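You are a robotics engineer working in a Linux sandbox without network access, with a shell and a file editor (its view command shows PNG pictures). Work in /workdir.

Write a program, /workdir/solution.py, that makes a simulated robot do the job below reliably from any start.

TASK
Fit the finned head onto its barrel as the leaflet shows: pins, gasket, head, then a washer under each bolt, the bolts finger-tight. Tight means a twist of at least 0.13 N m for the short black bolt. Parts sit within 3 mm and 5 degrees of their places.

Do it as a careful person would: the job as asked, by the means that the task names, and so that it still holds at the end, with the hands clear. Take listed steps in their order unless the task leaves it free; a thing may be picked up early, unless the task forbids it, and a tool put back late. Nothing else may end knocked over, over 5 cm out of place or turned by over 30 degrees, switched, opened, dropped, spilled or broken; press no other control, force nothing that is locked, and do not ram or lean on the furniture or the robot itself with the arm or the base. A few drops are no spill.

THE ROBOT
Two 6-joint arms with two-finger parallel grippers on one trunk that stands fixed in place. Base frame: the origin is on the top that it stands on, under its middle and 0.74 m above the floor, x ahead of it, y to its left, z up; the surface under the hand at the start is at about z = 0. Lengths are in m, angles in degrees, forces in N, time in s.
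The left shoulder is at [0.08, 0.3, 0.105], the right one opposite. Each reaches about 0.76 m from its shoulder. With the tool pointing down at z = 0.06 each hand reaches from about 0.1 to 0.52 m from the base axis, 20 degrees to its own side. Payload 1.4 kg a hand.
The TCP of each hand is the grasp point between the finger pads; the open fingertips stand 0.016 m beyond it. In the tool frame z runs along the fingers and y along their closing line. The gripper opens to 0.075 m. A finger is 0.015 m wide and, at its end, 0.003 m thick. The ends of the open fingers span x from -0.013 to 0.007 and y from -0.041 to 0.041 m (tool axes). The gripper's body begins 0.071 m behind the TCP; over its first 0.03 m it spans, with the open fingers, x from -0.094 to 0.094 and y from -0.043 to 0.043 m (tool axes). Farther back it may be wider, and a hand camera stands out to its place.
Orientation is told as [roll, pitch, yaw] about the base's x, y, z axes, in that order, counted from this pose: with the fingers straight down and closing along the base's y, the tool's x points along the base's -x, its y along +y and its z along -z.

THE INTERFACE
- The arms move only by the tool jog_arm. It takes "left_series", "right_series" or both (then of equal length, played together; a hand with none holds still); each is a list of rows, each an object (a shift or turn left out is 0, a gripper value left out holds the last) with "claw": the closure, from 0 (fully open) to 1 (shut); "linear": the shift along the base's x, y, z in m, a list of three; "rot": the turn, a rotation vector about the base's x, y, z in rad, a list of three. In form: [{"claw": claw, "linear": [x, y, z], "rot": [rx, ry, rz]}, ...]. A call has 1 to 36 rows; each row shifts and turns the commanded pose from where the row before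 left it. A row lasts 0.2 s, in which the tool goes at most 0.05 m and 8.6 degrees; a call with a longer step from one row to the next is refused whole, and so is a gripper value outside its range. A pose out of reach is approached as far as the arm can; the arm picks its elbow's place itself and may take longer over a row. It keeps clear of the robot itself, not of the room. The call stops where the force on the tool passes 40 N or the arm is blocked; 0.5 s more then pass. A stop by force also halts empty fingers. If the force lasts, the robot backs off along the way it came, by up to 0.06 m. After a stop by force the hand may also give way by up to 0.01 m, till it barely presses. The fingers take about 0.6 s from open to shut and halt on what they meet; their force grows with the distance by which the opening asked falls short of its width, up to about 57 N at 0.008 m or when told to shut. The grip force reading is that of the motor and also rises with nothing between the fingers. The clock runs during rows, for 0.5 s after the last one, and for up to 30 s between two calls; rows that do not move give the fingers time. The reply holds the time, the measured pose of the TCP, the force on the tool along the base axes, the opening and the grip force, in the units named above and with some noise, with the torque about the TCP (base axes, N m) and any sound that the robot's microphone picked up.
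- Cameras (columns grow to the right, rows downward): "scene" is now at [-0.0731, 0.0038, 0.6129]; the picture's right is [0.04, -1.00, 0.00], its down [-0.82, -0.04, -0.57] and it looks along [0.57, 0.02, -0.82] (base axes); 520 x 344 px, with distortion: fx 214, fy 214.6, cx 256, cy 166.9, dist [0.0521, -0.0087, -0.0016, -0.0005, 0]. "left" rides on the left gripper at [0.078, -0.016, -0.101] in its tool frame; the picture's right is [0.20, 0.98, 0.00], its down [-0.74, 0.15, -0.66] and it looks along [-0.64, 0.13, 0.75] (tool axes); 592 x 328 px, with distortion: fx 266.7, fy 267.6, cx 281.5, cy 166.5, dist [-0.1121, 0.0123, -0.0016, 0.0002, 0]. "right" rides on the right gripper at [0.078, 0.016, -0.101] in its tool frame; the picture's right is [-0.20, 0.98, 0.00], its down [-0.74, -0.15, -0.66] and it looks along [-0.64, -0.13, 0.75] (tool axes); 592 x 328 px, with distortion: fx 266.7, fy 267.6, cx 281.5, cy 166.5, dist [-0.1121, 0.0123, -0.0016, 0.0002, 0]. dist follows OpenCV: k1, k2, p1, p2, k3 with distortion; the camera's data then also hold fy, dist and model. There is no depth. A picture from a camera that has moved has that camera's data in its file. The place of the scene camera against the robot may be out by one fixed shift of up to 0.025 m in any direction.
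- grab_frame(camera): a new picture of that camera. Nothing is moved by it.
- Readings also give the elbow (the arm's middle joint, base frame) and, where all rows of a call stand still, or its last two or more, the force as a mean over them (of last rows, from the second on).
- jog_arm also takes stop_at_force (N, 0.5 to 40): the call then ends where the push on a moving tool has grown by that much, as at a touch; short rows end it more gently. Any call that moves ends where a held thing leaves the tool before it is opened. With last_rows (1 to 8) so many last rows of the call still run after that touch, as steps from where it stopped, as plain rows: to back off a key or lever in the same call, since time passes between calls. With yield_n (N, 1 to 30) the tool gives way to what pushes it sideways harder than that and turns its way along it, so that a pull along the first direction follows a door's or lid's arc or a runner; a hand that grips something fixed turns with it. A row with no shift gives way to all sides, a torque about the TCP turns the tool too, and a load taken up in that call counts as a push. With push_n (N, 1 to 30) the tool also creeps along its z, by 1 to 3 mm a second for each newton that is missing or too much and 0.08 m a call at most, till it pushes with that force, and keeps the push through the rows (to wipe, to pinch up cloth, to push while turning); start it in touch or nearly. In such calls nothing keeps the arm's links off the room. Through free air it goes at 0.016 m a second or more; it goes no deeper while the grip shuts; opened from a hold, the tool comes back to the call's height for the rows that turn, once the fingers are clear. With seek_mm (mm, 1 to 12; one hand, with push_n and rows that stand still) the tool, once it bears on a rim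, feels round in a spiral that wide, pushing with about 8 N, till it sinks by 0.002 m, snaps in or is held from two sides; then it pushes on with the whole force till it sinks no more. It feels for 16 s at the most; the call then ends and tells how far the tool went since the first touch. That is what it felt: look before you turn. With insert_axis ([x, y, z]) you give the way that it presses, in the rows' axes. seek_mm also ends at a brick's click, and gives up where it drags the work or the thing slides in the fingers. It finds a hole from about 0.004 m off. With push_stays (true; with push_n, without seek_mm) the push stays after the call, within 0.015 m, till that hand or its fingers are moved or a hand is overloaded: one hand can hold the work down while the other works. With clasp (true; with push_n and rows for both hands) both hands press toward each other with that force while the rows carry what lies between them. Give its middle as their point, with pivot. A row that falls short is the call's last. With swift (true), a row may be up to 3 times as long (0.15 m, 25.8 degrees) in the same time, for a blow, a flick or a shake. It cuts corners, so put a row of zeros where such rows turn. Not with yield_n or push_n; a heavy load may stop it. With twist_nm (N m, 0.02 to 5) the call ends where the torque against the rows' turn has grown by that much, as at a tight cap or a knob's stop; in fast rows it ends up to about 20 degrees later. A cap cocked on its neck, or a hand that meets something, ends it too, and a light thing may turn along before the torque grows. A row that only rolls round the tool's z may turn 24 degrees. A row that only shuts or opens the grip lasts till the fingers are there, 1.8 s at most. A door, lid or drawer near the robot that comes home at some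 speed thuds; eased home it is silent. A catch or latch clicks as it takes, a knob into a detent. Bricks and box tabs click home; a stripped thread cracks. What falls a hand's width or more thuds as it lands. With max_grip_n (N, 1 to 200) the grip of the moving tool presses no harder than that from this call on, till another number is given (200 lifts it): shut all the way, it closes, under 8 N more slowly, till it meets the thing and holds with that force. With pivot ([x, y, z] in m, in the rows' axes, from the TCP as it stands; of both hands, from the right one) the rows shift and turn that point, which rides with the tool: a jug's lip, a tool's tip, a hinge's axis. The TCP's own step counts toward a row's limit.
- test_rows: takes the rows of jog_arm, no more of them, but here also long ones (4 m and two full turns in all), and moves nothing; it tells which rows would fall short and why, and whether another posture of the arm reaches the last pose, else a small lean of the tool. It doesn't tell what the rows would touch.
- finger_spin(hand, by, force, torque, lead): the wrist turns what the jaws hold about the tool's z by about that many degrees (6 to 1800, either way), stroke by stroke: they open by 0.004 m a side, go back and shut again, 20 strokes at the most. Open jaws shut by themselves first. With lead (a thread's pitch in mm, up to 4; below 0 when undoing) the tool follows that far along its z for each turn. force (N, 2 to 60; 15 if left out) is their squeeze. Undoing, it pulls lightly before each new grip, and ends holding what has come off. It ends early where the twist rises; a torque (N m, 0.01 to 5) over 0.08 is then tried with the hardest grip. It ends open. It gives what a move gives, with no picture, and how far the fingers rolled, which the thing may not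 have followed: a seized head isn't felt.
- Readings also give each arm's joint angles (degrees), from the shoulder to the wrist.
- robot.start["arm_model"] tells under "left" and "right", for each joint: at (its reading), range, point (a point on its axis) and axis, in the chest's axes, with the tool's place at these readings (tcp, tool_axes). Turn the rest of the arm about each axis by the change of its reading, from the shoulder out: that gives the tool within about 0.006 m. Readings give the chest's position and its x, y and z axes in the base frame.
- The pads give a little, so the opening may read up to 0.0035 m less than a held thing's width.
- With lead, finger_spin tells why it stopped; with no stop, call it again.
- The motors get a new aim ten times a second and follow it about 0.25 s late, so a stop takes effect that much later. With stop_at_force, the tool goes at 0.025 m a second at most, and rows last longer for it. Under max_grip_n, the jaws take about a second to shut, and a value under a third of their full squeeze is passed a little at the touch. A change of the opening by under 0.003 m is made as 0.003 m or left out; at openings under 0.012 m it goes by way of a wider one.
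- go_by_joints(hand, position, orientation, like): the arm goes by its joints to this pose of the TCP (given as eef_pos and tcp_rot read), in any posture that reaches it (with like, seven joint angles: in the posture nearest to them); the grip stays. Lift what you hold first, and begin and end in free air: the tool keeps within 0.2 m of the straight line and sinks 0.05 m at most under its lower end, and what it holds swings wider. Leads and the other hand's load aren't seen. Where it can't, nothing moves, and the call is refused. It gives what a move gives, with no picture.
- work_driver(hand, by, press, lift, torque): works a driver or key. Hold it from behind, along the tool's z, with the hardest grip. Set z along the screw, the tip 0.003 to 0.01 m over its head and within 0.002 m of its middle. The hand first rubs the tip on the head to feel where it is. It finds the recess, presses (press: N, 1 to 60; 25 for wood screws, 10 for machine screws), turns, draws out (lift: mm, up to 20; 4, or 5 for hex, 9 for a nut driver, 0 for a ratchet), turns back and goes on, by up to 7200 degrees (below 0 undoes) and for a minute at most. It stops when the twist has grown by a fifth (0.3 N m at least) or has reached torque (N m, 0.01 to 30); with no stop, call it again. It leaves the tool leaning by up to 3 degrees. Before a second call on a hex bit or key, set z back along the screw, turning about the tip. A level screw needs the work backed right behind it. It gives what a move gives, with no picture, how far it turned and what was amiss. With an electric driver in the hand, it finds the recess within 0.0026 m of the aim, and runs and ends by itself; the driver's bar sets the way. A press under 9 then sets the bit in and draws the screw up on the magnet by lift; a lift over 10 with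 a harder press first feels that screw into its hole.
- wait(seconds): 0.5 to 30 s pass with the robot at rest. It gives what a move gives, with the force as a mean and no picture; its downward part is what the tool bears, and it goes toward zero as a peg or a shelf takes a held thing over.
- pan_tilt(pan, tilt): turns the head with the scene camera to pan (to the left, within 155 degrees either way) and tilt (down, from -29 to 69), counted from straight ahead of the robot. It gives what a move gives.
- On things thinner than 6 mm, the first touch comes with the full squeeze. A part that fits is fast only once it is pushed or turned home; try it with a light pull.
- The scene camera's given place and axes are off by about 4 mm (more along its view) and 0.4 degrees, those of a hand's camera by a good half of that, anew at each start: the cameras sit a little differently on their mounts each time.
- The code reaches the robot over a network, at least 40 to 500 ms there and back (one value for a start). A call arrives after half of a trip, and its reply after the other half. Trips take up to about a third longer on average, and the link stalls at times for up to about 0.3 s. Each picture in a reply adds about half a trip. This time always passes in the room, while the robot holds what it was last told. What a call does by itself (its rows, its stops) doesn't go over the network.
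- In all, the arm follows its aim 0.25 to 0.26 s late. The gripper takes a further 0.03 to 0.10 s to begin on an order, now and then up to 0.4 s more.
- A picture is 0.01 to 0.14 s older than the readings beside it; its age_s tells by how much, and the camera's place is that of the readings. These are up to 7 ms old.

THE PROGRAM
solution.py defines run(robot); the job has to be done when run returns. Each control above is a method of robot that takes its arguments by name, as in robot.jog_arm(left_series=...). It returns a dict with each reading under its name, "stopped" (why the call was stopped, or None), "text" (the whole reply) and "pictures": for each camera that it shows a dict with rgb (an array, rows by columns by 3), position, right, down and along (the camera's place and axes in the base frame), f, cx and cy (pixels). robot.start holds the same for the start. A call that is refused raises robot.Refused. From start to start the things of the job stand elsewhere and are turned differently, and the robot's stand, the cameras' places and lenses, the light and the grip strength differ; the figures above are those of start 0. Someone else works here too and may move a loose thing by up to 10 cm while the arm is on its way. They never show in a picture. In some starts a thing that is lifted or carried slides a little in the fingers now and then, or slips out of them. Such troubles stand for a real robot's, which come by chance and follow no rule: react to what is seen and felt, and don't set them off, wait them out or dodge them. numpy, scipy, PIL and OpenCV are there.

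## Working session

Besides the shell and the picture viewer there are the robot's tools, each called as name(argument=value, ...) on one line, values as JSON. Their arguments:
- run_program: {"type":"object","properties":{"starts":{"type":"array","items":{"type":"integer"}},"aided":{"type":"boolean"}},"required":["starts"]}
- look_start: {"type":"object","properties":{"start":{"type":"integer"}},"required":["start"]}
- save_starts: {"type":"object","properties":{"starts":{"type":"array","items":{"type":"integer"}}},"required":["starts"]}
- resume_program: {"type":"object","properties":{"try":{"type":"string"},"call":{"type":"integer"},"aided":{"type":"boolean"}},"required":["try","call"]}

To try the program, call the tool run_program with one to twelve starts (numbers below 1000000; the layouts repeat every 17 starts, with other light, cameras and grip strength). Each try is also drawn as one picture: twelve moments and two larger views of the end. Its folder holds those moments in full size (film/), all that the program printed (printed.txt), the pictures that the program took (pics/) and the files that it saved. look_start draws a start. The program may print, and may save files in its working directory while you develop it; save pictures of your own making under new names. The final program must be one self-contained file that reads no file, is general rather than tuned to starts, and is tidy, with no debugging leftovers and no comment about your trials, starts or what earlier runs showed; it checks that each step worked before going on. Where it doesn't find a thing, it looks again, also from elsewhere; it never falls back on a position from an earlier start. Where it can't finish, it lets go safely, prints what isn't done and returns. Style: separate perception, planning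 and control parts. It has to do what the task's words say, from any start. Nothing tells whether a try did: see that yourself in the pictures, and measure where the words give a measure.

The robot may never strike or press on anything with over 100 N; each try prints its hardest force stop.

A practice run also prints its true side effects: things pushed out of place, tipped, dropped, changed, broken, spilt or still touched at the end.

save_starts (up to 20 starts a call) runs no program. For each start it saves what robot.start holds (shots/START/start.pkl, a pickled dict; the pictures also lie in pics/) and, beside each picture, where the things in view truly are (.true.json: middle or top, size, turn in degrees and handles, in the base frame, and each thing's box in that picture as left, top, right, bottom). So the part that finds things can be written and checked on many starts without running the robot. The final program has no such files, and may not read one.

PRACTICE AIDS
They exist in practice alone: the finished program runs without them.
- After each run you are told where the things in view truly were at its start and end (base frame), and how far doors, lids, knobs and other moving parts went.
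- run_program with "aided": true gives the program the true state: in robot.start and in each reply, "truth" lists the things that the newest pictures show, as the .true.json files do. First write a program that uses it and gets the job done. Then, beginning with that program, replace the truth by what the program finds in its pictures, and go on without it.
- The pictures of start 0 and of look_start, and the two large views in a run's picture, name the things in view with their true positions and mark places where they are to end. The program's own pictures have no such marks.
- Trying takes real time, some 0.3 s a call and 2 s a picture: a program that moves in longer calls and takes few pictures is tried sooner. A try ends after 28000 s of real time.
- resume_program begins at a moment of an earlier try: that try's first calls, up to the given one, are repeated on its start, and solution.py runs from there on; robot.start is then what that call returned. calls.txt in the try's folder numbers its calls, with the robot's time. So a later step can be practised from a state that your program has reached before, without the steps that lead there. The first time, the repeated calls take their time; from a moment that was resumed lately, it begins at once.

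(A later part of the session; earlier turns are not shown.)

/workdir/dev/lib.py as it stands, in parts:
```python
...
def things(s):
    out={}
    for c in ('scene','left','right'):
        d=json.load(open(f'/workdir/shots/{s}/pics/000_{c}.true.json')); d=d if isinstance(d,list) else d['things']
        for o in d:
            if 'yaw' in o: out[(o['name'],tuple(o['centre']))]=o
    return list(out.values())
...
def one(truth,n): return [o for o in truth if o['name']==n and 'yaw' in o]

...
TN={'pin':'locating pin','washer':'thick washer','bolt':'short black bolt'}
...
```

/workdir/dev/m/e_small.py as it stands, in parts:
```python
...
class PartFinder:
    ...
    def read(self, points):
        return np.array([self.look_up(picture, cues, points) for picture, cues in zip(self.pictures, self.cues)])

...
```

```bash
cd /workdir/dev; cat lib.py off.py p3.py ed.py; cat m/e_small.py
```

```text
import pickle,time,sys,glob,json
for f in open('/workdir/dev/order.txt').read().split(): exec(compile(open(f'/workdir/dev/m/{f}.py').read(),f'/workdir/dev/m/{f}.py','exec'))
np.set_printoptions(precision=2,suppress=True,linewidth=220); U6=spread(1,1)
def rundir(run): return glob.glob(f'/workdir/runs/{run}*')[0]
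def log(run):
    f=open(rundir(run)+'/log.pkl','rb'); out=[]
    try:
        while True: out.append(pickle.load(f))
    except EOFError: pass
    return out[0] if isinstance(out[0],list) else out
def shots(run,cam=None):
    out=[]
    for name,k,r,x in log(run):
        if name=='grab_frame' and (cam is None or k['camera']==cam):
            c=k['camera']; p=Picture(r['pictures'][c]); p.n=x['n']; p.cam=c; p.truth=r.get('truth'); p.x=x
            if c in x:
                p.kin=Kinematics(c); p.kin.set_flaws(x[c][1]); p.q=x[c][0]; p.w=x[c][2]; p.tool=p.kin.true(p.q); p.pose=p.tool@p.kin.mount
                p.hidden=p.cover([place(p.tool,h) for h in hand_hulls(p.w)])
            out.append(p)
    return out
def save(f,im): cv2.imwrite(f if '/' in f else '/workdir/v/'+f,im[...,::-1] if im.ndim==3 else im)
def grid(ims,cols):
    ims=list(ims); h=max(i.shape[0] for i in ims); w=max(i.shape[1] for i in ims)
    ims=[np.pad(i,((0,h-i.shape[0]),(0,w-i.shape[1]),(0,0))) for i in ims]
    while len(ims)%cols: ims.append(np.zeros_like(ims[0]))
    return np.vstack([np.hstack(ims[i:i+cols]) for i in range(0,len(ims),cols)])
def crop(p,centre,half=50,sc=4,pts=(),gamma=1,label=None,flip=True):
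    c=np.rint(p.pixels(np.array(centre)) if len(centre)==3 else centre).astype(int); hx,hy=np.broadcast_to(half,2)
    im=cv2.warpAffine(p.rgb,np.array([[sc,0,(hx-c[0]+.5)*sc-.5],[0,sc,(hy-c[1]+.5)*sc-.5]],float),(int(2*hx*sc),int(2*hy*sc)),flags=cv2.INTER_CUBIC)
    if gamma!=1: im=(255*(im/255.)**gamma).astype(np.uint8)
    for P,col in zip(pts,[(0,255,0),(255,0,255),(0,255,255),(255,255,0)]*3):
        if len(P)==0: continue
        uv=p.pixels(np.array(P)[:,:3]) if np.shape(P)[1]>2 else np.array(P)
        for u,v in (uv-c+[hx+.5,hy+.5])*sc-.5:
            if abs(u)<1e4 and abs(v)<1e4: cv2.circle(im,(int(round(u)),int(round(v))),1 if sc>=4 else 0,col,-1)
    if flip and getattr(p,'cam','')!='scene': im=im[::-1,::-1].copy()
    cv2.putText(im,str(label if label is not None else getattr(p,'n','')),(3,14),0,0.5,(255,0,0),1)
    return im
def outl(p,pose,shape): return carried(pose,shape(place(inv(pose),p.pose[:3,3])))
def motion(run,n0=0,n1=10**9,side=None):
    for name,k,r,x in log(run)[1:]:
        if n0<=x['n']<=n1 and 'time_s' in r and name!='grab_frame':
            for s in ([side] if side else [a for a in ('left','right') if a+'_series' in k or k.get('hand')==a]):
                print(x['n'],name,r['time_s'],s,np.array(r[s+'_eef_pos'])*1000,r[s+'_tcp_rot'],'F',r[s+'_wrist_force'],'w',r[s+'_gripper_width'],r[s+'_gripper_force'],r['stopped'] or '')
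def ortho(p,z,x0,x1,y0,y1,res=0.0004,gamma=0.6,lines=True):
    ys,xs=np.meshgrid(np.arange(y1,y0,-res),np.arange(x1,x0,-res))
    uv=p.pixels(np.stack([xs,ys,0*xs+z],-1)).astype(np.float32)
    im=cv2.remap(p.rgb,uv[...,0],uv[...,1],cv2.INTER_CUBIC); im=(255*(im/255.)**gamma).astype(np.uint8)
    if not lines: return im
    for x in np.arange(np.ceil(x0*100)+1,x1*100):
        v=int(round((x1-x/100)/res)); im[v:v+1,::4]=(255,0,0); cv2.putText(im,str(int(x*10)),(0,v),0,0.3,(255,0,0),1)
    for y in np.arange(np.ceil(y0*100)+1,y1*100):
        u=int(round((y1-y/100)/res)); im[::4,u:u+1]=(255,0,0)
        if y%2==0: cv2.putText(im,str(int(y*10)),(u-12,10),0,0.3,(0,0,255),1)
    return im
def things(s):
    out={}
    for c in ('scene','left','right'):
        d=json.load(open(f'/workdir/shots/{s}/pics/000_{c}.true.json')); d=d if isinstance(d,list) else d['things']
        for o in d:
            if 'yaw' in o: out[(o['name'],tuple(o['centre']))]=o
    return list(out.values())
def reg(p,pose,shape,lee=spread(3,.6)):
    f=track([p],pose,shape,lee); p.pose=pose@inv(f.pose)@p.pose; return f
def start(s):
    d=pickle.load(open(f'/workdir/shots/{s}/start.pkl','rb')); p=Picture(d['pictures']['scene']); p.cam='scene'; p.truth=things(s); p.n=s; return p
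def one(truth,n): return [o for o in truth if o['name']==n and 'yaw' in o]

def alltruth(run):
    T={}
    for name,k,r,x in log(run):
        for o in r.get('truth') or []:
            if 'yaw' in o: T[o['name'],tuple(o['centre'])]=o
    return list(T.values())
NAMES={'barrel':('finned cylinder barrel',.09),'gasket':('copper head gasket',.024),'head':('finned cylinder head',.008),'gasket board':('gasket board',0),'bolt board':('bolt board',0),'leaflet':('leaflet',0)}
def truepose(T,n):
    o=one(T,NAMES[n][0])[0]; return upright(*o['centre'][:2],NAMES[n][1],o['yaw'])@shift(0,.011*(n=='gasket'),0)
SURV=['024_start20']+['025_start%d'%s for s in (21,32,33,30,29,24,27,25)]
def truebench(T):
    b=Bench(); b.things=[Thing(n,truepose(T,n)) for n in NAMES if one(T,NAMES[n][0])]; return b
def survey(run):
    """hand pictures with final calibration; bench as believed; truth"""
    L=log(run); x=L[-1][3]; T=alltruth(run); b=Bench(); b.things=[Thing(n,P) for n,P,_ in x['things']]; out=[]
    for p in shots(run):
        if p.cam!='scene' and p.n>12:
            p.kin.set_flaws(x[p.cam][1]); p.pose=p.kin.true(p.q)@p.kin.mount; out.append(p)
    return out,b,T
VERB=[0]
def say(*a):
    if VERB[0]: print(*a)
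def replay(run):
    L=log(run); R=type('R',(),{'start':L[0][2]}); w=Workplace(R); pics={'left':[],'right':[]}; A={a.side:a for a in w.arms}
    for a in w.arms: w.calibration.see_fingers(a.kin,a.picture(R.start['pictures'][a.side]),a.width)
    for p in shots(run):
        if p.cam=='scene': w.scene=p; continue
        a=A[p.cam]; p.kin=a.kin; p.pose=a.kin.true(p.q)@a.kin.mount; a.lens=p; a.reading=PARKED.copy(); a.play=np.zeros(6); a.width=p.w
        if p.n<=12:
            if p.w>.07: w.calibration.see_fingers(a.kin,p,p.w)
            continue
        if not w.bench.things: w.bench.things=[Thing(n,P) for n,P,_ in p.x['things']]
        k=len(pics[p.cam]); b=w.bench['barrel']; w.sight(p,[b])
        for t in w.bench.things:
            if not w.calibration.count(thing=t): t.pose=shift(*(b.pose-b.first_pose)[:3,3])@t.first_pose
        if k: w.sight(p,w.bench.all(*LANDMARKS[1:]))
        pics[p.cam].append(p)
    for p in pics['left']+pics['right']: p.pose=p.kin.true(p.q)@p.kin.mount
    return w,pics,alltruth(run)
def loadsv(s):
    th,ps,T=pickle.load(open('/workdir/dev/sv_%s.pkl'%s,'rb')); b=Bench(); b.things=[Thing(*t) for t in th]; P=[]
    for d in ps: p=Picture.__new__(Picture); p.__dict__.update(d); p.smooth=cv2.GaussianBlur(p.rgb.astype(np.float32),(0,0),0.7); P.append(p)
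    return b,P,T
TN={'pin':'locating pin','washer':'thick washer','bolt':'short black bolt'}
SV=[20,21,32,33,30,29,24,27,25]
def bench_at(p):
    b=Bench()
    for n,P,F in p.x['things']:
        t=Thing(n,P); t.fitted=[Thing(*f) for f in F]; b.things.append(t)
    return b
SV=[20,21,32,33,30,29,24,27,25,35,36,37,38,39,40,41,42,43,44,46,47]
# offline access to checkpoints
exec(open('/workdir/dev/lib.py').read())
_say=say
exec(open('/workdir/dev/harness.py').read())
def say(*a): print('  ',*a)
def dev_miss(p): return ''
def load(run,ck):
    j=DevUnpickler(open(rundir(run)+'/ck_%s.pkl'%ck,'rb')).load()
    j.arms[0].partner,j.arms[1].partner=j.arms[::-1]
    return j
def state(j,run,n):
    x=[l[3] for l in log(run)[1:] if l[3]['n']==n][0]
    for a in j.arms: a.reading=x[a.side][0].copy(); a.play=np.zeros(6); a.width=x[a.side][2]
    return x
# planner sweep: gasket & head over all layouts, with watcher feasibility
exec(open('off.py').read())
from multiprocessing import Pool
def say(*a): pass
class Stop(Exception): pass
def mk(s):
    T=things(s); R=type('R',(),{'start':pickle.load(open(f'/workdir/shots/{s}/start.pkl','rb'))}); j=Job(R); j.bench=truebench(T)
    for a in j.arms: a.lens=a.picture(R.start['pictures'][a.side]); a.reading=PARKED.copy(); a.width=.03
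    for o in T:
        for n in TN:
            if o['name']==TN[n] and n=='bolt' and abs(o['tilt'])<10: j.bench.things.append(Thing(n,shift(*o['centre'])@shift(0,0,-.029)))
    return j
def watcher(j,plan,part):
    arm=plan.arm; arm.part=Thing(part.name,plan.held); arm.width=plan.grip.width; arm.reading=arm.kin.solve(shift(0,0,HOVER)@plan.start@plan.grip.pose,0); res=[]
    def travel(a):
        def f(way,**k): a.reading=way[-1].copy(); res.append(a.side[0])
        return f
    for a in j.arms: a.travel=travel(a)
    def ap(a,*x):
        cam=a.kin.true(a.q)@a.kin.mount; p=copy.copy(a.lens); p.pose=cam; res.append('d%.2f'%norm(cam[:3,3]-j.bench['barrel'].pose[:3,3])); return p,True
    j.aligned_picture=ap; j.watching_from=None; hand=shift(0,0,FITTING[part.name][0]+.004)@plan.goal@plan.grip.pose
    try:
        j.post_watcher(arm,hand); w=j.watching_from is not None
        j.go(arm,arm.kin.solve(shift(0,0,.018)@hand,0))
    except Trouble as e: res.append(str(e))
    arm.part=None
    for a in j.arms: a.reading=PARKED.copy()
    return res
def job(s):
    j=mk(s); out=[]; b=j.bench['barrel']; b.fitted=[Thing('pin',p) for p in SEATS['pin']]
    for n in ('gasket','head'):
        t=time.time()
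        try:
            part,plan=j.plan(n,SEATS[n][0],[]); o='%s %s %.1f'%(n,plan.arm.side,plan.cost)
            if plan.is_detour:
                o+=' detour %.0f'%wrap(yaw_of(plan.goal)-yaw_of(plan.start)); part.pose=plan.goal; part,plan=j.plan(n,SEATS[n][0],[]); o+=' then %s %.1f %s'%(plan.arm.side,plan.cost,plan.is_detour)
            j.bench.things.remove(part); o+=' '+str(watcher(j,plan,part))
        except Trouble as e: o='%s %s'%(n,e)
        out.append(o+' %.0fs'%(time.time()-t)); b.fitted.append(Thing(n,SEATS[n][0]))
    return s,np.r_[b.pose[:2,3],yaw_of(b.pose)],out
if __name__=='__main__':
  for r in Pool(2).imap(job,range(17)): print(*r)
def sub(p,a,b,n=1):
    p='/workdir/dev/'+p; s=open(p).read(); assert s.count(a)>=1,(p,a); open(p,'w').write(s.replace(a,b) if n==0 else s.replace(a,b,n))
def between(p,a,b,new):
    p='/workdir/dev/'+p; s=open(p).read(); i=s.index(a); k=s.index(b,i) if b else len(s); open(p,'w').write(s[:i]+new+s[k:])


# ---------------------------------------------------------------- perception: finding the small parts

def ring(z, radius, count):
    return arc(0, 0, z, radius, count)[:, :3]


def column(low, high, count, y=0.0):
    return np.linspace((0, y, low), (0, y, high), count)


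# Points inside a part, and points just beside it, in its own frame. A part that lies has its x down.
CORES = {"pin": np.vstack([column(0.001, 0.023, 5), ring(0.001, 0.0035, 6), ring(0.023, 0.0035, 6)]),
         "washer": ring(0.003, 0.0083, 8),
         "bolt": np.vstack([column(0.004, 0.054, 8), column(0.048, 0.054, 2, 0.0055), column(0.048, 0.054, 2, -0.0055)])}
HALOS = {"pin": np.vstack([column(0.002, 0.022, 2, y) for y in (-0.013, 0.013)]),
         "washer": np.vstack([ring(0.003, 0.016, 6), ring(0.004, 0.001, 2)]),
         "bolt": np.vstack([column(0.004, 0.036, 4, y) for y in (-0.0085, 0.0085)] + [column(-0.006, 0.064, 2)])}
# A rod's silhouette: places along it and beside it, and for its ends how far their rims bulge.
PROFILES = {"pin": np.array([(s, r, 0) for s in (4, 10, 15, 21) for r in (-5, 5)] + [(0, 0, -5), (24, 0, 5)] * 2) * MM,
            "bolt": np.array([(s, r, 0) for s in (4, 13, 24, 36) for r in (-4.7, 4.7)] + [(0, 0, -4), (58, 0, 8)] * 2
                             + [(s, r, 0) for s in (49, 55) for r in (-8.5, 8.5)] + [(45, -8, -6), (45, 8, -6)]) * MM}
# Along a part that lies: places, the radius at each, and where its weight acts.
KEELS = {"pin": (np.linspace(0.003, 0.021, 4), np.full(4, 0.005), 0.012),
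         "bolt": (np.r_[np.linspace(0.002, 0.041, 8), 0.0457, 0.055], np.r_[np.full(8, 0.0047), 0.0103, 0.0083], 0.036)}
SURE = 0.62     # the trust from which on a part counts as found
RACK_HOLES = {"pin": ("gasket board", [(0.07, -0.025), (0.07, 0.02)]),
              "bolt": ("bolt board", [(x, 0.075) for x in (-0.075, -0.025, 0.025, 0.075)])}


def cue(picture, name):
    """How much each pixel looks like a part: brass by its colour, black by its darkness, steel by its glint."""
    rgb = picture.smooth + 8
    r, g, b = np.moveaxis(rgb, -1, 0)
    if name == "washer":
        return np.clip((np.log(r / b) - 0.33) / 0.25, 0, 1) * np.clip((g / r - 0.52) / 0.1, 0, 1)
    if name == "bolt":
        light = np.log(rgb.max(2))
        return np.clip((np.percentile(light[~picture.hidden], 65) - light - 0.3) / 0.4, 0, 1) * (g < 1.2 * r)
    light = np.log(rgb.min(2))
    near, far = (np.sort([np.roll(light, step, (0, 1)) for step in np.rint(ring(0, radius, 16)[:, :2]).astype(int)], 0)
                 for radius in (4, 11))
    glint = light - np.minimum(near[-1] + 0.02, far[-2] + 0.12)
    return cv2.GaussianBlur(cv2.dilate(np.clip(glint / 0.08, 0, 1), np.ones((3, 3))), (0, 0), 1.2)


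def heights(blocks, points):
    """The height of the top of whatever is at these places."""
    tops = np.zeros(points.shape[:-1])
    for block in blocks:
        inside = (np.abs(place(block.inverse, points * (1, 1, 0) + block.pose[2, 3] * Z))[..., :2] < block.half[:2]).all(-1)
        tops = np.maximum(tops, inside * (block.pose[2, 3] + block.half[2]))
    return tops


def standing(blocks, spots):
    poses = np.tile(np.eye(4), (len(spots), 1, 1))
    poses[:, :2, 3], poses[:, 2, 3] = spots[:, :2], heights(blocks, spots)
    return poses


def lying(name, blocks, spots, yaws):
    """Poses in which a rod rests with its weight over these spots and its axis along these yaws."""
    places, radii, middle = KEELS[name]
    ways = np.c_[np.cos(yaws * DEG), np.sin(yaws * DEG), 0 * yaws]
    floor = heights(blocks, spots[:, None] + ways[:, None] * (places - middle)[:, None]) + radii
    pitches = np.arange(-24, 24.1, 1.5) * DEG
    rests = (floor[:, None] - np.sin(pitches)[:, None] * (places - middle)).max(2)
    pitch = pitches[rests.argmin(1)][:, None]
    axes, across = ways * np.cos(pitch) + Z * np.sin(pitch), np.cross(Z, ways)
    poses = np.tile(np.eye(4), (len(spots), 1, 1))
    poses[:, :3] = np.stack([np.cross(across, axes), across, axes,
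                             np.c_[spots[:, :2], rests.min(1)] - axes * middle], -1)
    return poses


def lies(pose):
    return abs(pose[2, 2]) < 0.7


def overlap(part, other):
    core = place(part.pose, CORES[part.name])
    return min(block.distance(core).min() for block in other.blocks()) < 0.001


def leeway_of(pose, level=6.0, height=1.0):
    return spread((height, level, level), (8, 2 * height, 0.01)) if lies(pose) else spread((level, level, height), (1, 1, 0.01))


class PartFinder:
    """Finds small parts of one kind in several pictures at once."""
    MASKED_ABOVE = {"pin": 0.03, "washer": 0.021, "bolt": 0.0085}
    RACK_BONUS = {"pin": 0.0, "washer": 0.0, "bolt": 0.3}

    def __init__(self, name, pictures, bench, on_stack=False):
        self.name, self.pictures, self.bench = name, pictures, bench
        self.ground = [block for thing in bench.all(*LANDMARKS) for block in thing.blocks()]
        self.solids = [block for block in bench.blocks(bench.all(name)) if block.corners()[:, 2].max() > 0.0085]
        masked = [c for c in (block.corners() for block in self.solids)
                  if c[:, 2].max() > self.MASKED_ABOVE[name] and not on_stack]
        self.cues = [np.where(p.hidden | p.cover(masked, 1), np.nan, cue(p, name)).astype(np.float32) for p in pictures]

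    @staticmethod
    def look_up(picture, image, points, *layer):
        """A map's values at points; not a number where the picture doesn't tell."""
        u, v = np.moveaxis(np.rint(picture.pixels(points)).astype(int), -1, 0)
        inside = (u >= 0) & (u < picture.width) & (v >= 0) & (v < picture.height)
        near = norm(points - picture.pose[:3, 3], axis=-1) < 0.45
        return np.where(inside & near, image[(*layer, v * inside, u * inside)], np.nan)

    def read(self, points):
        return np.array([self.look_up(picture, cues, points) for picture, cues in zip(self.pictures, self.cues)])

    def edge_votes(self, poses):
        """How well the pictures' edges run along the silhouettes of rods at these poses."""
        origins, axes, votes = poses[:, None, :3, 3], poses[:, None, :3, 2], []
        places, sides, bulges = PROFILES[self.name].T[..., None]
        for picture, cues in zip(self.pictures, self.cues):
            view = unit(picture.pose[:3, 3] - origins)
            across = unit(np.cross(axes, view))
            along = np.cross(view, across)
            points = origins + axes * places + across * sides + along * bulges * np.abs((axes * view).sum(2, keepdims=True))
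            du, dv = np.moveaxis(picture.pixels(origins + along * MM) - picture.pixels(origins), -1, 0)
            bins = (np.rint(np.arctan2(dv, du) * 8 / np.pi).astype(int) + 4 * (bulges[:, 0] == 0)) % 8
            votes.append(self.look_up(picture, edge_directions(picture) + 0 * cues, points, bins))
        return self.agreed(np.array(votes)).mean(1)

    @staticmethod
    def agreed(values):
        return np.nansum(values, 0) / (np.isfinite(values).sum(0) + 0.4)

    def merit(self, poses):
        """How much more the insides of parts at these poses look like a part than their surroundings."""
        core, halo = (np.einsum("nij,mj->nmi", poses[:, :3, :3], p) + poses[:, None, :3, 3]
                      for p in (CORES[self.name], HALOS[self.name]))
        inside = self.read(core)
        if self.name == "pin":
            top = core[..., 2] > core[..., 2].max(1, keepdims=True) - 0.004
            inside = np.fmax.reduce(np.where(top, inside, np.nan), axis=2, keepdims=True)
        return self.agreed(inside).mean(1) - 0.7 * self.agreed(self.read(halo)).mean(1)

    def guesses(self, middle, radius):
        steps = np.arange(-radius, radius, 0.003 if radius > 0.03 else 0.002)
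        spots = box_corners(middle[0] + steps, middle[1] + steps, [0])
        spots = spots[within_reach(spots) | (radius < 0.03)]
        spots[:, 2] = heights(self.ground, spots)
        ups = {"pin": (0.009, PIN_LENGTH), "washer": (0.003,), "bolt": (0.007, 0.014)}[self.name]
        cues = np.max([self.agreed(self.read(spots + Z * up)) for up in ups], 0)
        spots = spots[np.argsort(-cues)[:np.clip((cues > 0.1).sum(), 400, 2500)]]
        if self.name == "washer":
            rims = (spots[:, None] + ring(0, 0.0083, 6)).reshape(-1, 3)
            return standing(self.ground, np.unique(np.rint(rims * (500, 500, 0)), axis=0) / 500)
        yaws = np.arange(0, 360, 10.0) if self.name == "bolt" else np.arange(0, 180, 20.0)
        poses = lying(self.name, self.ground, np.repeat(spots, len(yaws), 0), np.tile(yaws, len(spots)))
        return np.concatenate([poses, standing(self.ground, spots)]) if self.name == "pin" else poses

    def in_rack(self):
        board, holes = RACK_HOLES.get(self.name, (None, []))
        return [shift(*place(self.bench[board].pose, (x, y, BOARD_Z))) for x, y in holes]

    def shape(self, pose):
        blocks = [block for block in self.solids if block.distance(pose[:3, 3]) < 0.2]

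        def outline(eye):
            edges = SHAPES[self.name](eye)
            shown = in_sight(place(pose, eye), place(pose, edges[:, :3]), blocks)
            return edges[shown] if shown.any() else edges[:1]
        return outline

    def fit(self, pose, bonus=0.0):
        """A part fitted from a guess; its trust tells how well its edges and its looks agree with the pictures."""
        point = Thing(self.name, pose).middle
        pictures = [p for p in self.pictures if norm(point - p.pose[:3, 3]) < 0.4 and p.shows(p.pixels(point))]
        fit = track(pictures or self.pictures, pose, self.shape(pose), leeway_of(pose, 4), (4, 3, 2, 2))
        part = Thing(self.name, fit.pose)
        part.trust = fit.support + 0.4 * self.merit(fit.pose[None])[0] + bonus
        return part

    def confirm(self, pose):
        """The part at a pose or, if one shows much better there, just beside it; None if none shows."""
        is_racked = any(norm((pose - hole)[:3, 3]) < 0.004 for hole in self.in_rack())
        first = self.fit(pose, self.RACK_BONUS[self.name] * is_racked)
        for part in self.find(first.middle, 0.009, 5):
            is_alike = abs(part.pose[:3, 2] @ pose[:3, 2]) > 0.94 and overlap(part, Thing(self.name, pose))
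            if is_alike and part.trust > max(first.trust + 0.15, SURE):
                return part
        say('   confirm %.2f' % first.trust, (first.pose - pose)[:3, 3] * 1e3, dev_miss(first))  # DEV
        return first if first.trust > 0.24 + 0.09 * len(self.pictures) else None

    def find(self, middle, radius, tries=60):
        """The parts round a place, the surest first."""
        poses = self.guesses(middle, radius)
        merits = self.merit(poses)
        parts = [self.fit(pose, self.RACK_BONUS[self.name]) for pose in self.in_rack()
                 if norm((pose[:3, 3] - middle)[:2]) < 1.4 * radius]
        if self.name in PROFILES:
            likely = np.argsort(-merits)[:20000]
            poses, merits = poses[likely], 0.4 * merits[likely] + self.edge_votes(poses[likely])
        middles = poses[:, :3, 3] + poses[:, :3, 2] * BODIES[self.name][-1][3] / 2
        for _ in range(tries):
            best = merits.argmax()
            parts.append(self.fit(poses[best]))
            apart = norm((middles - middles[best])[:, :2], axis=1)
            alike = poses[:, :3, 2] @ poses[best, :3, 2] > 0.92
            merits -= (apart < 0.005) * alike + 0.04 * (apart < 0.02)
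        found = []
        for part in sorted(parts, key=lambda part: -part.trust):
            if not any(overlap(part, other) for other in found):
                found.append(part)
        return found
```

```bash
cd /workdir/dev; ls ../shots/6 ../shots/6/pics; ls ../runs/045_start57 | head -30
```

```text
../shots/6:
pics
start.pkl

../shots/6/pics:
000_left.json
000_left.png
000_left.true.json
000_right.json
000_right.png
000_right.true.json
000_scene.json
000_scene.png
000_scene.true.json
calls.txt
ck_s0.pkl
ck_s1.pkl
ck_s10.pkl
ck_s11.pkl
ck_s2.pkl
ck_s3.pkl
ck_s4.pkl
ck_s5.pkl
ck_s6.pkl
ck_s7.pkl
ck_s8.pkl
ck_s9.pkl
film
film.png
log.pkl
out.txt
pics
printed.txt
solution.py
```

```bash
cd /workdir/dev; cat > t1.py <<'F'
exec(open('off.py').read())
for s in range(17):
    T=things(s); b=one(T,'finned cylinder barrel')[0]
    print(s,'barrel',np.array(b['centre'][:2])*1000,b['yaw'], {n:len(one(T,TN[n])) for n in TN}, 'boardB',np.array(one(T,'bolt board')[0]['centre'][:2])*1000,one(T,'bolt board')[0]['yaw'],'boardG',np.array(one(T,'gasket board')[0]['centre'][:2])*1000)
    for o in T:
        if o['name'] in TN.values() and (abs(o['tilt'])>10 or (o['name']==TN['washer'] and o['centre'][2]<0.017)): print('      ',{k:v for k,v in o.items() if k!='box'})
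F
python3 t1.py
```

```text
0 barrel [321.  64.] -163.0 {'pin': 2, 'washer': 4, 'bolt': 4} boardB [ 368. -191.] -90.0 boardG [378. 301.]
       {'name': 'short black bolt', 'centre': [0.425, -0.31, 0.016], 'size': [0.021, 0.021, 0.058], 'yaw': 56.0, 'tilt': 83, 'foot_top_z': [0.001, 0.032]}
       {'name': 'short black bolt', 'centre': [0.54, -0.212, 0.008], 'size': [0.021, 0.021, 0.058], 'yaw': 44.0, 'tilt': 83, 'foot_top_z': [-0.008, 0.025]}
1 barrel [326. -23.] 143.0 {'pin': 2, 'washer': 4, 'bolt': 4} boardB [ 373. -288.] -90.0 boardG [358. 215.]
       {'name': 'short black bolt', 'centre': [0.43, -0.455, 0.008], 'size': [0.021, 0.021, 0.058], 'yaw': 112.0, 'tilt': 83, 'foot_top_z': [-0.006, 0.023]}
2 barrel [347.  69.] -68.0 {'pin': 2, 'washer': 4, 'bolt': 4} boardB [ 318. -191.] -90.0 boardG [318. 304.]
       {'name': 'short black bolt', 'centre': [0.363, -0.205, 0.016], 'size': [0.021, 0.021, 0.058], 'yaw': 120.0, 'tilt': 83, 'foot_top_z': [0.001, 0.032]}
       {'name': 'short black bolt', 'centre': [0.355, -0.115, 0.016], 'size': [0.021, 0.021, 0.058], 'yaw': -179.0, 'tilt': 83, 'foot_top_z': [-0.001, 0.034]}
       {'name': 'short black bolt', 'centre': [0.392, -0.354, 0.008], 'size': [0.021, 0.021, 0.058], 'yaw': -113.0, 'tilt': 83, 'foot_top_z': [-0.007, 0.024]}
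       {'name': 'short black bolt', 'centre': [0.37, -0.269, 0.016], 'size': [0.021, 0.021, 0.058], 'yaw': 36.0, 'tilt': 83, 'foot_top_z': [0.001, 0.032]}
3 barrel [218. 115.] 164.0 {'pin': 2, 'washer': 4, 'bolt': 4} boardB [ 268. -141.] -90.0 boardG [258. 340.]
       {'name': 'short black bolt', 'centre': [0.363, -0.039, 0.016], 'size': [0.021, 0.021, 0.058], 'yaw': 115.0, 'tilt': 83, 'foot_top_z': [0.002, 0.031]}
       {'name': 'short black bolt', 'centre': [0.306, -0.189, 0.02], 'size': [0.021, 0.021, 0.058], 'yaw': 65.0, 'tilt': 96, 'foot_top_z': [0.007, 0.034]}
       {'name': 'short black bolt', 'centre': [0.303, -0.096, 0.016], 'size': [0.021, 0.021, 0.058], 'yaw': 50.0, 'tilt': 83, 'foot_top_z': [0.002, 0.031]}
       {'name': 'short black bolt', 'centre': [0.343, -0.261, 0.016], 'size': [0.021, 0.021, 0.058], 'yaw': 153.0, 'tilt': 83, 'foot_top_z': [0.002, 0.031]}
4 barrel [340.  33.] -178.0 {'pin': 2, 'washer': 4, 'bolt': 4} boardB [ 316. -222.] -91.0 boardG [304. 252.]
       {'name': 'locating pin', 'centre': [0.385, 0.194, 0.013], 'size': [0.01, 0.01, 0.024], 'yaw': -76.0, 'tilt': 90, 'foot_top_z': [0.007, 0.019]}
       {'name': 'short black bolt', 'centre': [0.365, -0.323, 0.016], 'size': [0.021, 0.021, 0.058], 'yaw': 105.0, 'tilt': 83, 'foot_top_z': [0.002, 0.031]}
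       {'name': 'short black bolt', 'centre': [0.286, -0.388, 0.008], 'size': [0.021, 0.021, 0.058], 'yaw': -32.0, 'tilt': 83, 'foot_top_z': [-0.007, 0.024]}
       {'name': 'short black bolt', 'centre': [0.363, -0.241, 0.016], 'size': [0.021, 0.021, 0.058], 'yaw': 80.0, 'tilt': 83, 'foot_top_z': [0.002, 0.031]}
5 barrel [316.  70.] -106.0 {'pin': 2, 'washer': 4, 'bolt': 4} boardB [ 368. -191.] -90.0 boardG [335. 340.]
       {'name': 'short black bolt', 'centre': [0.413, -0.096, 0.016], 'size': [0.021, 0.021, 0.058], 'yaw': 60.0, 'tilt': 83, 'foot_top_z': [0.001, 0.032]}
       {'name': 'short black bolt', 'centre': [0.428, -0.326, 0.013], 'size': [0.021, 0.021, 0.058], 'yaw': -49.0, 'tilt': 96, 'foot_top_z': [-0.001, 0.027]}
6 barrel [358.  19.] -90.0 {'pin': 2, 'washer': 4, 'bolt': 4} boardB [ 368. -241.] -90.0 boardG [371. 244.]
       {'name': 'short black bolt', 'centre': [0.431, -0.366, 0.016], 'size': [0.021, 0.021, 0.058], 'yaw': -52.0, 'tilt': 83, 'foot_top_z': [0.001, 0.032]}
       {'name': 'short black bolt', 'centre': [0.419, -0.3, 0.016], 'size': [0.021, 0.021, 0.058], 'yaw': 3.0, 'tilt': 83, 'foot_top_z': [-0.002, 0.034]}
7 barrel [277.  73.] 18.0 {'pin': 2, 'washer': 4, 'bolt': 4} boardB [ 268. -191.] -90.0 boardG [268. 304.]
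       {'name': 'short black bolt', 'centre': [0.308, -0.094, 0.016], 'size': [0.021, 0.021, 0.058], 'yaw': 76.0, 'tilt': 83, 'foot_top_z': [0.001, 0.032]}
       {'name': 'short black bolt', 'centre': [0.404, -0.102, 0.008], 'size': [0.021, 0.021, 0.058], 'yaw': 161.0, 'tilt': 83, 'foot_top_z': [-0.009, 0.026]}
       {'name': 'short black bolt', 'centre': [0.264, -0.346, 0.008], 'size': [0.021, 0.021, 0.058], 'yaw': -44.0, 'tilt': 83, 'foot_top_z': [-0.009, 0.026]}
8 barrel [243.  57.] 97.0 {'pin': 2, 'washer': 4, 'bolt': 4} boardB [ 268. -191.] -90.0 boardG [268. 306.]
       {'name': 'short black bolt', 'centre': [0.249, -0.343, 0.013], 'size': [0.021, 0.021, 0.058], 'yaw': -104.0, 'tilt': 72, 'foot_top_z': [-0.006, 0.032]}
       {'name': 'short black bolt', 'centre': [0.341, -0.31, 0.016], 'size': [0.021, 0.021, 0.058], 'yaw': -179.0, 'tilt': 83, 'foot_top_z': [0.002, 0.031]}
9 barrel [289.  75.] 112.0 {'pin': 1, 'washer': 4, 'bolt': 4} boardB [ 268. -191.] -90.0 boardG [259. 347.]
       {'name': 'short black bolt', 'centre': [0.34, -0.34, 0.008], 'size': [0.021, 0.021, 0.058], 'yaw': -117.0, 'tilt': 83, 'foot_top_z': [-0.01, 0.027]}
       {'name': 'short black bolt', 'centre': [0.322, -0.297, 0.016], 'size': [0.021, 0.021, 0.058], 'yaw': -141.0, 'tilt': 83, 'foot_top_z': [-0.001, 0.034]}
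10 barrel [308.  69.] -90.0 {'pin': 0, 'washer': 4, 'bolt': 4} boardB [ 316. -187.] -88.0 boardG [322. 348.]
       {'name': 'short black bolt', 'centre': [0.387, -0.32, 0.013], 'size': [0.021, 0.021, 0.058], 'yaw': -144.0, 'tilt': 97, 'foot_top_z': [-0.005, 0.031]}
       {'name': 'short black bolt', 'centre': [0.33, -0.141, 0.016], 'size': [0.021, 0.021, 0.058], 'yaw': 160.0, 'tilt': 83, 'foot_top_z': [-0.001, 0.034]}
       {'name': 'short black bolt', 'centre': [0.28, -0.347, 0.008], 'size': [0.021, 0.021, 0.058], 'yaw': -68.0, 'tilt': 83, 'foot_top_z': [-0.009, 0.026]}
11 barrel [293.  21.] 158.0 {'pin': 1, 'washer': 4, 'bolt': 4} boardB [ 318. -241.] -90.0 boardG [308. 244.]
       {'name': 'short black bolt', 'centre': [0.314, -0.401, 0.008], 'size': [0.021, 0.021, 0.058], 'yaw': -4.0, 'tilt': 83, 'foot_top_z': [-0.006, 0.023]}
       {'name': 'short black bolt', 'centre': [0.337, -0.205, 0.016], 'size': [0.021, 0.021, 0.058], 'yaw': 7.0, 'tilt': 83, 'foot_top_z': [0.002, 0.031]}
       {'name': 'short black bolt', 'centre': [0.395, -0.349, 0.016], 'size': [0.021, 0.021, 0.058], 'yaw': -169.0, 'tilt': 83, 'foot_top_z': [0.002, 0.031]}
12 barrel [358.  36.] -83.0 {'pin': 2, 'washer': 4, 'bolt': 4} boardB [ 368. -241.] -90.0 boardG [367. 257.]
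       {'name': 'short black bolt', 'centre': [0.41, -0.2, 0.016], 'size': [0.021, 0.021, 0.058], 'yaw': -56.0, 'tilt': 83, 'foot_top_z': [0.001, 0.032]}
       {'name': 'short black bolt', 'centre': [0.447, -0.458, 0.008], 'size': [0.021, 0.021, 0.058], 'yaw': 153.0, 'tilt': 83, 'foot_top_z': [-0.01, 0.027]}
       {'name': 'short black bolt', 'centre': [0.323, -0.243, 0.016], 'size': [0.021, 0.021, 0.058], 'yaw': 154.0, 'tilt': 83, 'foot_top_z': [0.001, 0.032]}
       {'name': 'short black bolt', 'centre': [0.35, -0.385, 0.012], 'size': [0.021, 0.021, 0.058], 'yaw': -97.0, 'tilt': 95, 'foot_top_z': [-0.001, 0.025]}
13 barrel [318.  15.] 3.0 {'pin': 2, 'washer': 4, 'bolt': 4} boardB [ 368. -241.] -90.0 boardG [369. 275.]
       {'name': 'short black bolt', 'centre': [0.422, -0.131, 0.016], 'size': [0.021, 0.021, 0.058], 'yaw': -86.0, 'tilt': 83, 'foot_top_z': [0.001, 0.032]}
       {'name': 'short black bolt', 'centre': [0.391, -0.217, 0.016], 'size': [0.021, 0.021, 0.058], 'yaw': 145.0, 'tilt': 83, 'foot_top_z': [0.001, 0.032]}
       {'name': 'short black bolt', 'centre': [0.466, -0.132, 0.014], 'size': [0.021, 0.021, 0.058], 'yaw': 7.0, 'tilt': 102, 'foot_top_z': [-0.002, 0.031]}
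       {'name': 'short black bolt', 'centre': [0.423, -0.33, 0.016], 'size': [0.021, 0.021, 0.058], 'yaw': 43.0, 'tilt': 83, 'foot_top_z': [0.001, 0.032]}
14 barrel [406.  87.] -91.0 {'pin': 2, 'washer': 4, 'bolt': 4} boardB [ 368. -191.] -90.0 boardG [354. 335.]
       {'name': 'short black bolt', 'centre': [0.452, -0.079, 0.016], 'size': [0.021, 0.021, 0.058], 'yaw': 144.0, 'tilt': 83, 'foot_top_z': [0.002, 0.031]}
       {'name': 'short black bolt', 'centre': [0.457, -0.326, 0.013], 'size': [0.021, 0.021, 0.058], 'yaw': -47.0, 'tilt': 98, 'foot_top_z': [-0.002, 0.028]}
15 barrel [333. -34.] -74.0 {'pin': 0, 'washer': 4, 'bolt': 4} boardB [ 318. -291.] -90.0 boardG [306. 202.]
       {'name': 'short black bolt', 'centre': [0.347, -0.213, 0.016], 'size': [0.021, 0.021, 0.058], 'yaw': -99.0, 'tilt': 83, 'foot_top_z': [0.002, 0.031]}
       {'name': 'short black bolt', 'centre': [0.341, -0.294, 0.016], 'size': [0.021, 0.021, 0.058], 'yaw': -176.0, 'tilt': 83, 'foot_top_z': [0.002, 0.031]}
       {'name': 'short black bolt', 'centre': [0.328, -0.249, 0.016], 'size': [0.021, 0.021, 0.058], 'yaw': 104.0, 'tilt': 83, 'foot_top_z': [0.002, 0.031]}
16 barrel [325.  96.] 88.0 {'pin': 1, 'washer': 4, 'bolt': 4} boardB [ 369. -186.] -93.0 boardG [368. 304.]
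       {'name': 'short black bolt', 'centre': [0.345, -0.344, 0.008], 'size': [0.021, 0.021, 0.058], 'yaw': -104.0, 'tilt': 83, 'foot_top_z': [-0.009, 0.026]}
       {'name': 'short black bolt', 'centre': [0.427, -0.307, 0.016], 'size': [0.021, 0.021, 0.058], 'yaw': -34.0, 'tilt': 82, 'foot_top_z': [0.001, 0.031]}
```

```bash
cd /workdir/dev; grep -n "=====\|PLAN\|trying\|GAVE" ../runs/045_start57/out.txt | tail -42 | cut -c1-150
```

```text
17:[55 138s c16] ===== 0 pin 0
18:[55 138s c16] PLAN pin left cost 0.1  at [301.4  175.29  20.23] tilt 15 -> 15
31:[88 194s c19] ===== 1 pin 1
32:[88 194s c19] PLAN pin left cost 0.1  at [369.7  198.87  20.04] tilt 25 -> 25
44:[115 239s c21] ===== 2 gasket 0
45:[115 239s c21] PLAN gasket left cost 0.7  at [369.14 283.82  24.38] tilt 10 -> 10
62:[143 284s c23] ===== 3 head 0
63:[143 284s c23] PLAN head right cost 0.5  at [ 267.43 -175.02   35.79] tilt 25 -> 25
78:[172 362s c26] ===== 4 washer 0
79:[172 362s c28] PLAN washer right cost 1.1  at [ 303.01 -294.24   18.14] tilt 16 -> 16
91:[195 408s c28] ===== 5 washer 1
92:[195 408s c31] PLAN washer right cost 1.4  at [ 362.91 -344.54   17.95] tilt 24 -> 24
103:[215 449s c33] ===== 6 washer 2
104:[215 449s c34] PLAN washer right cost 1.0  at [ 363.02 -294.34   18.12] tilt 16 -> 16
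118:[249 510s c34] ===== 7 washer 3
119:[249 510s c35] PLAN washer right cost 1.1  at [ 302.91 -344.43   18.02] tilt 16 -> 16
129:[271 554s c35] ===== 8 bolt 0
130:[271 554s c36] PLAN bolt right cost 0.4  at [ 433.33 -163.57   36.72] tilt 25 -> 25
142:trying again, because the bolt doesn't go in
159:[348 770s c56] PLAN bolt right cost 0.8  at [ 433.32 -213.66   36.89] tilt 35 -> 35
175:[383 832s c59] ===== 9 bolt 1
176:[383 832s c60] PLAN bolt right cost 0.8  at [ 277.77 -165.1    16.44] tilt -38 -> 44
178:trying again, because a bolt isn't where it was
187:[421 947s c81] PLAN bolt right cost 2.6 detour at [ 421.45 -363.81   16.83] tilt -8 -> -7
193:trying again, because the arm was stopped in a straight move
201:[451 1024s c91] PLAN bolt right cost 3.3 detour at [ 421.82 -358.89   16.64] tilt 12 -> 13
206:[472 1069s c92] PLAN bolt right cost 1.1  at [ 306.67 -184.24   16.15] tilt -38 -> 44
208:[479 1087s c92] PLAN bolt right cost 1.1  at [ 306.28 -191.13   16.98] tilt -37 -> 44
214:trying again, because the arm was stopped in a straight move
222:[510 1162s c105] PLAN bolt right cost 3.2 detour at [ 311.06 -174.63   15.95] tilt 7 -> 8
227:[527 1204s c106] PLAN bolt right cost 1.2  at [ 191.57 -121.07    8.22] tilt -30 -> 52
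239:[555 1262s c109] ===== 10 bolt 2
240:[555 1262s c112] PLAN bolt left cost 3.7 detour at [257.2  202.99   8.1 ] tilt 8 -> 8
242:trying again, because a bolt isn't where it was
246:[599 1387s c130] PLAN bolt right cost 0.8  at [ 303.88 -190.3    16.64] tilt -38 -> 44
262:[632 1462s c132] ===== 11 bolt 3
263:trying again, because no grip reaches the bolt
266:trying again, because no grip reaches the bolt
269:trying again, because no grip reaches the bolt
273:[698 1643s c160] PLAN bolt right cost 0.8  at [ 281.26 -558.56    8.72] tilt -38 -> 44
275:trying again, because a bolt isn't where it was
279:[896 2207s c237] GAVE UP a bolt is nowhere to be found
```

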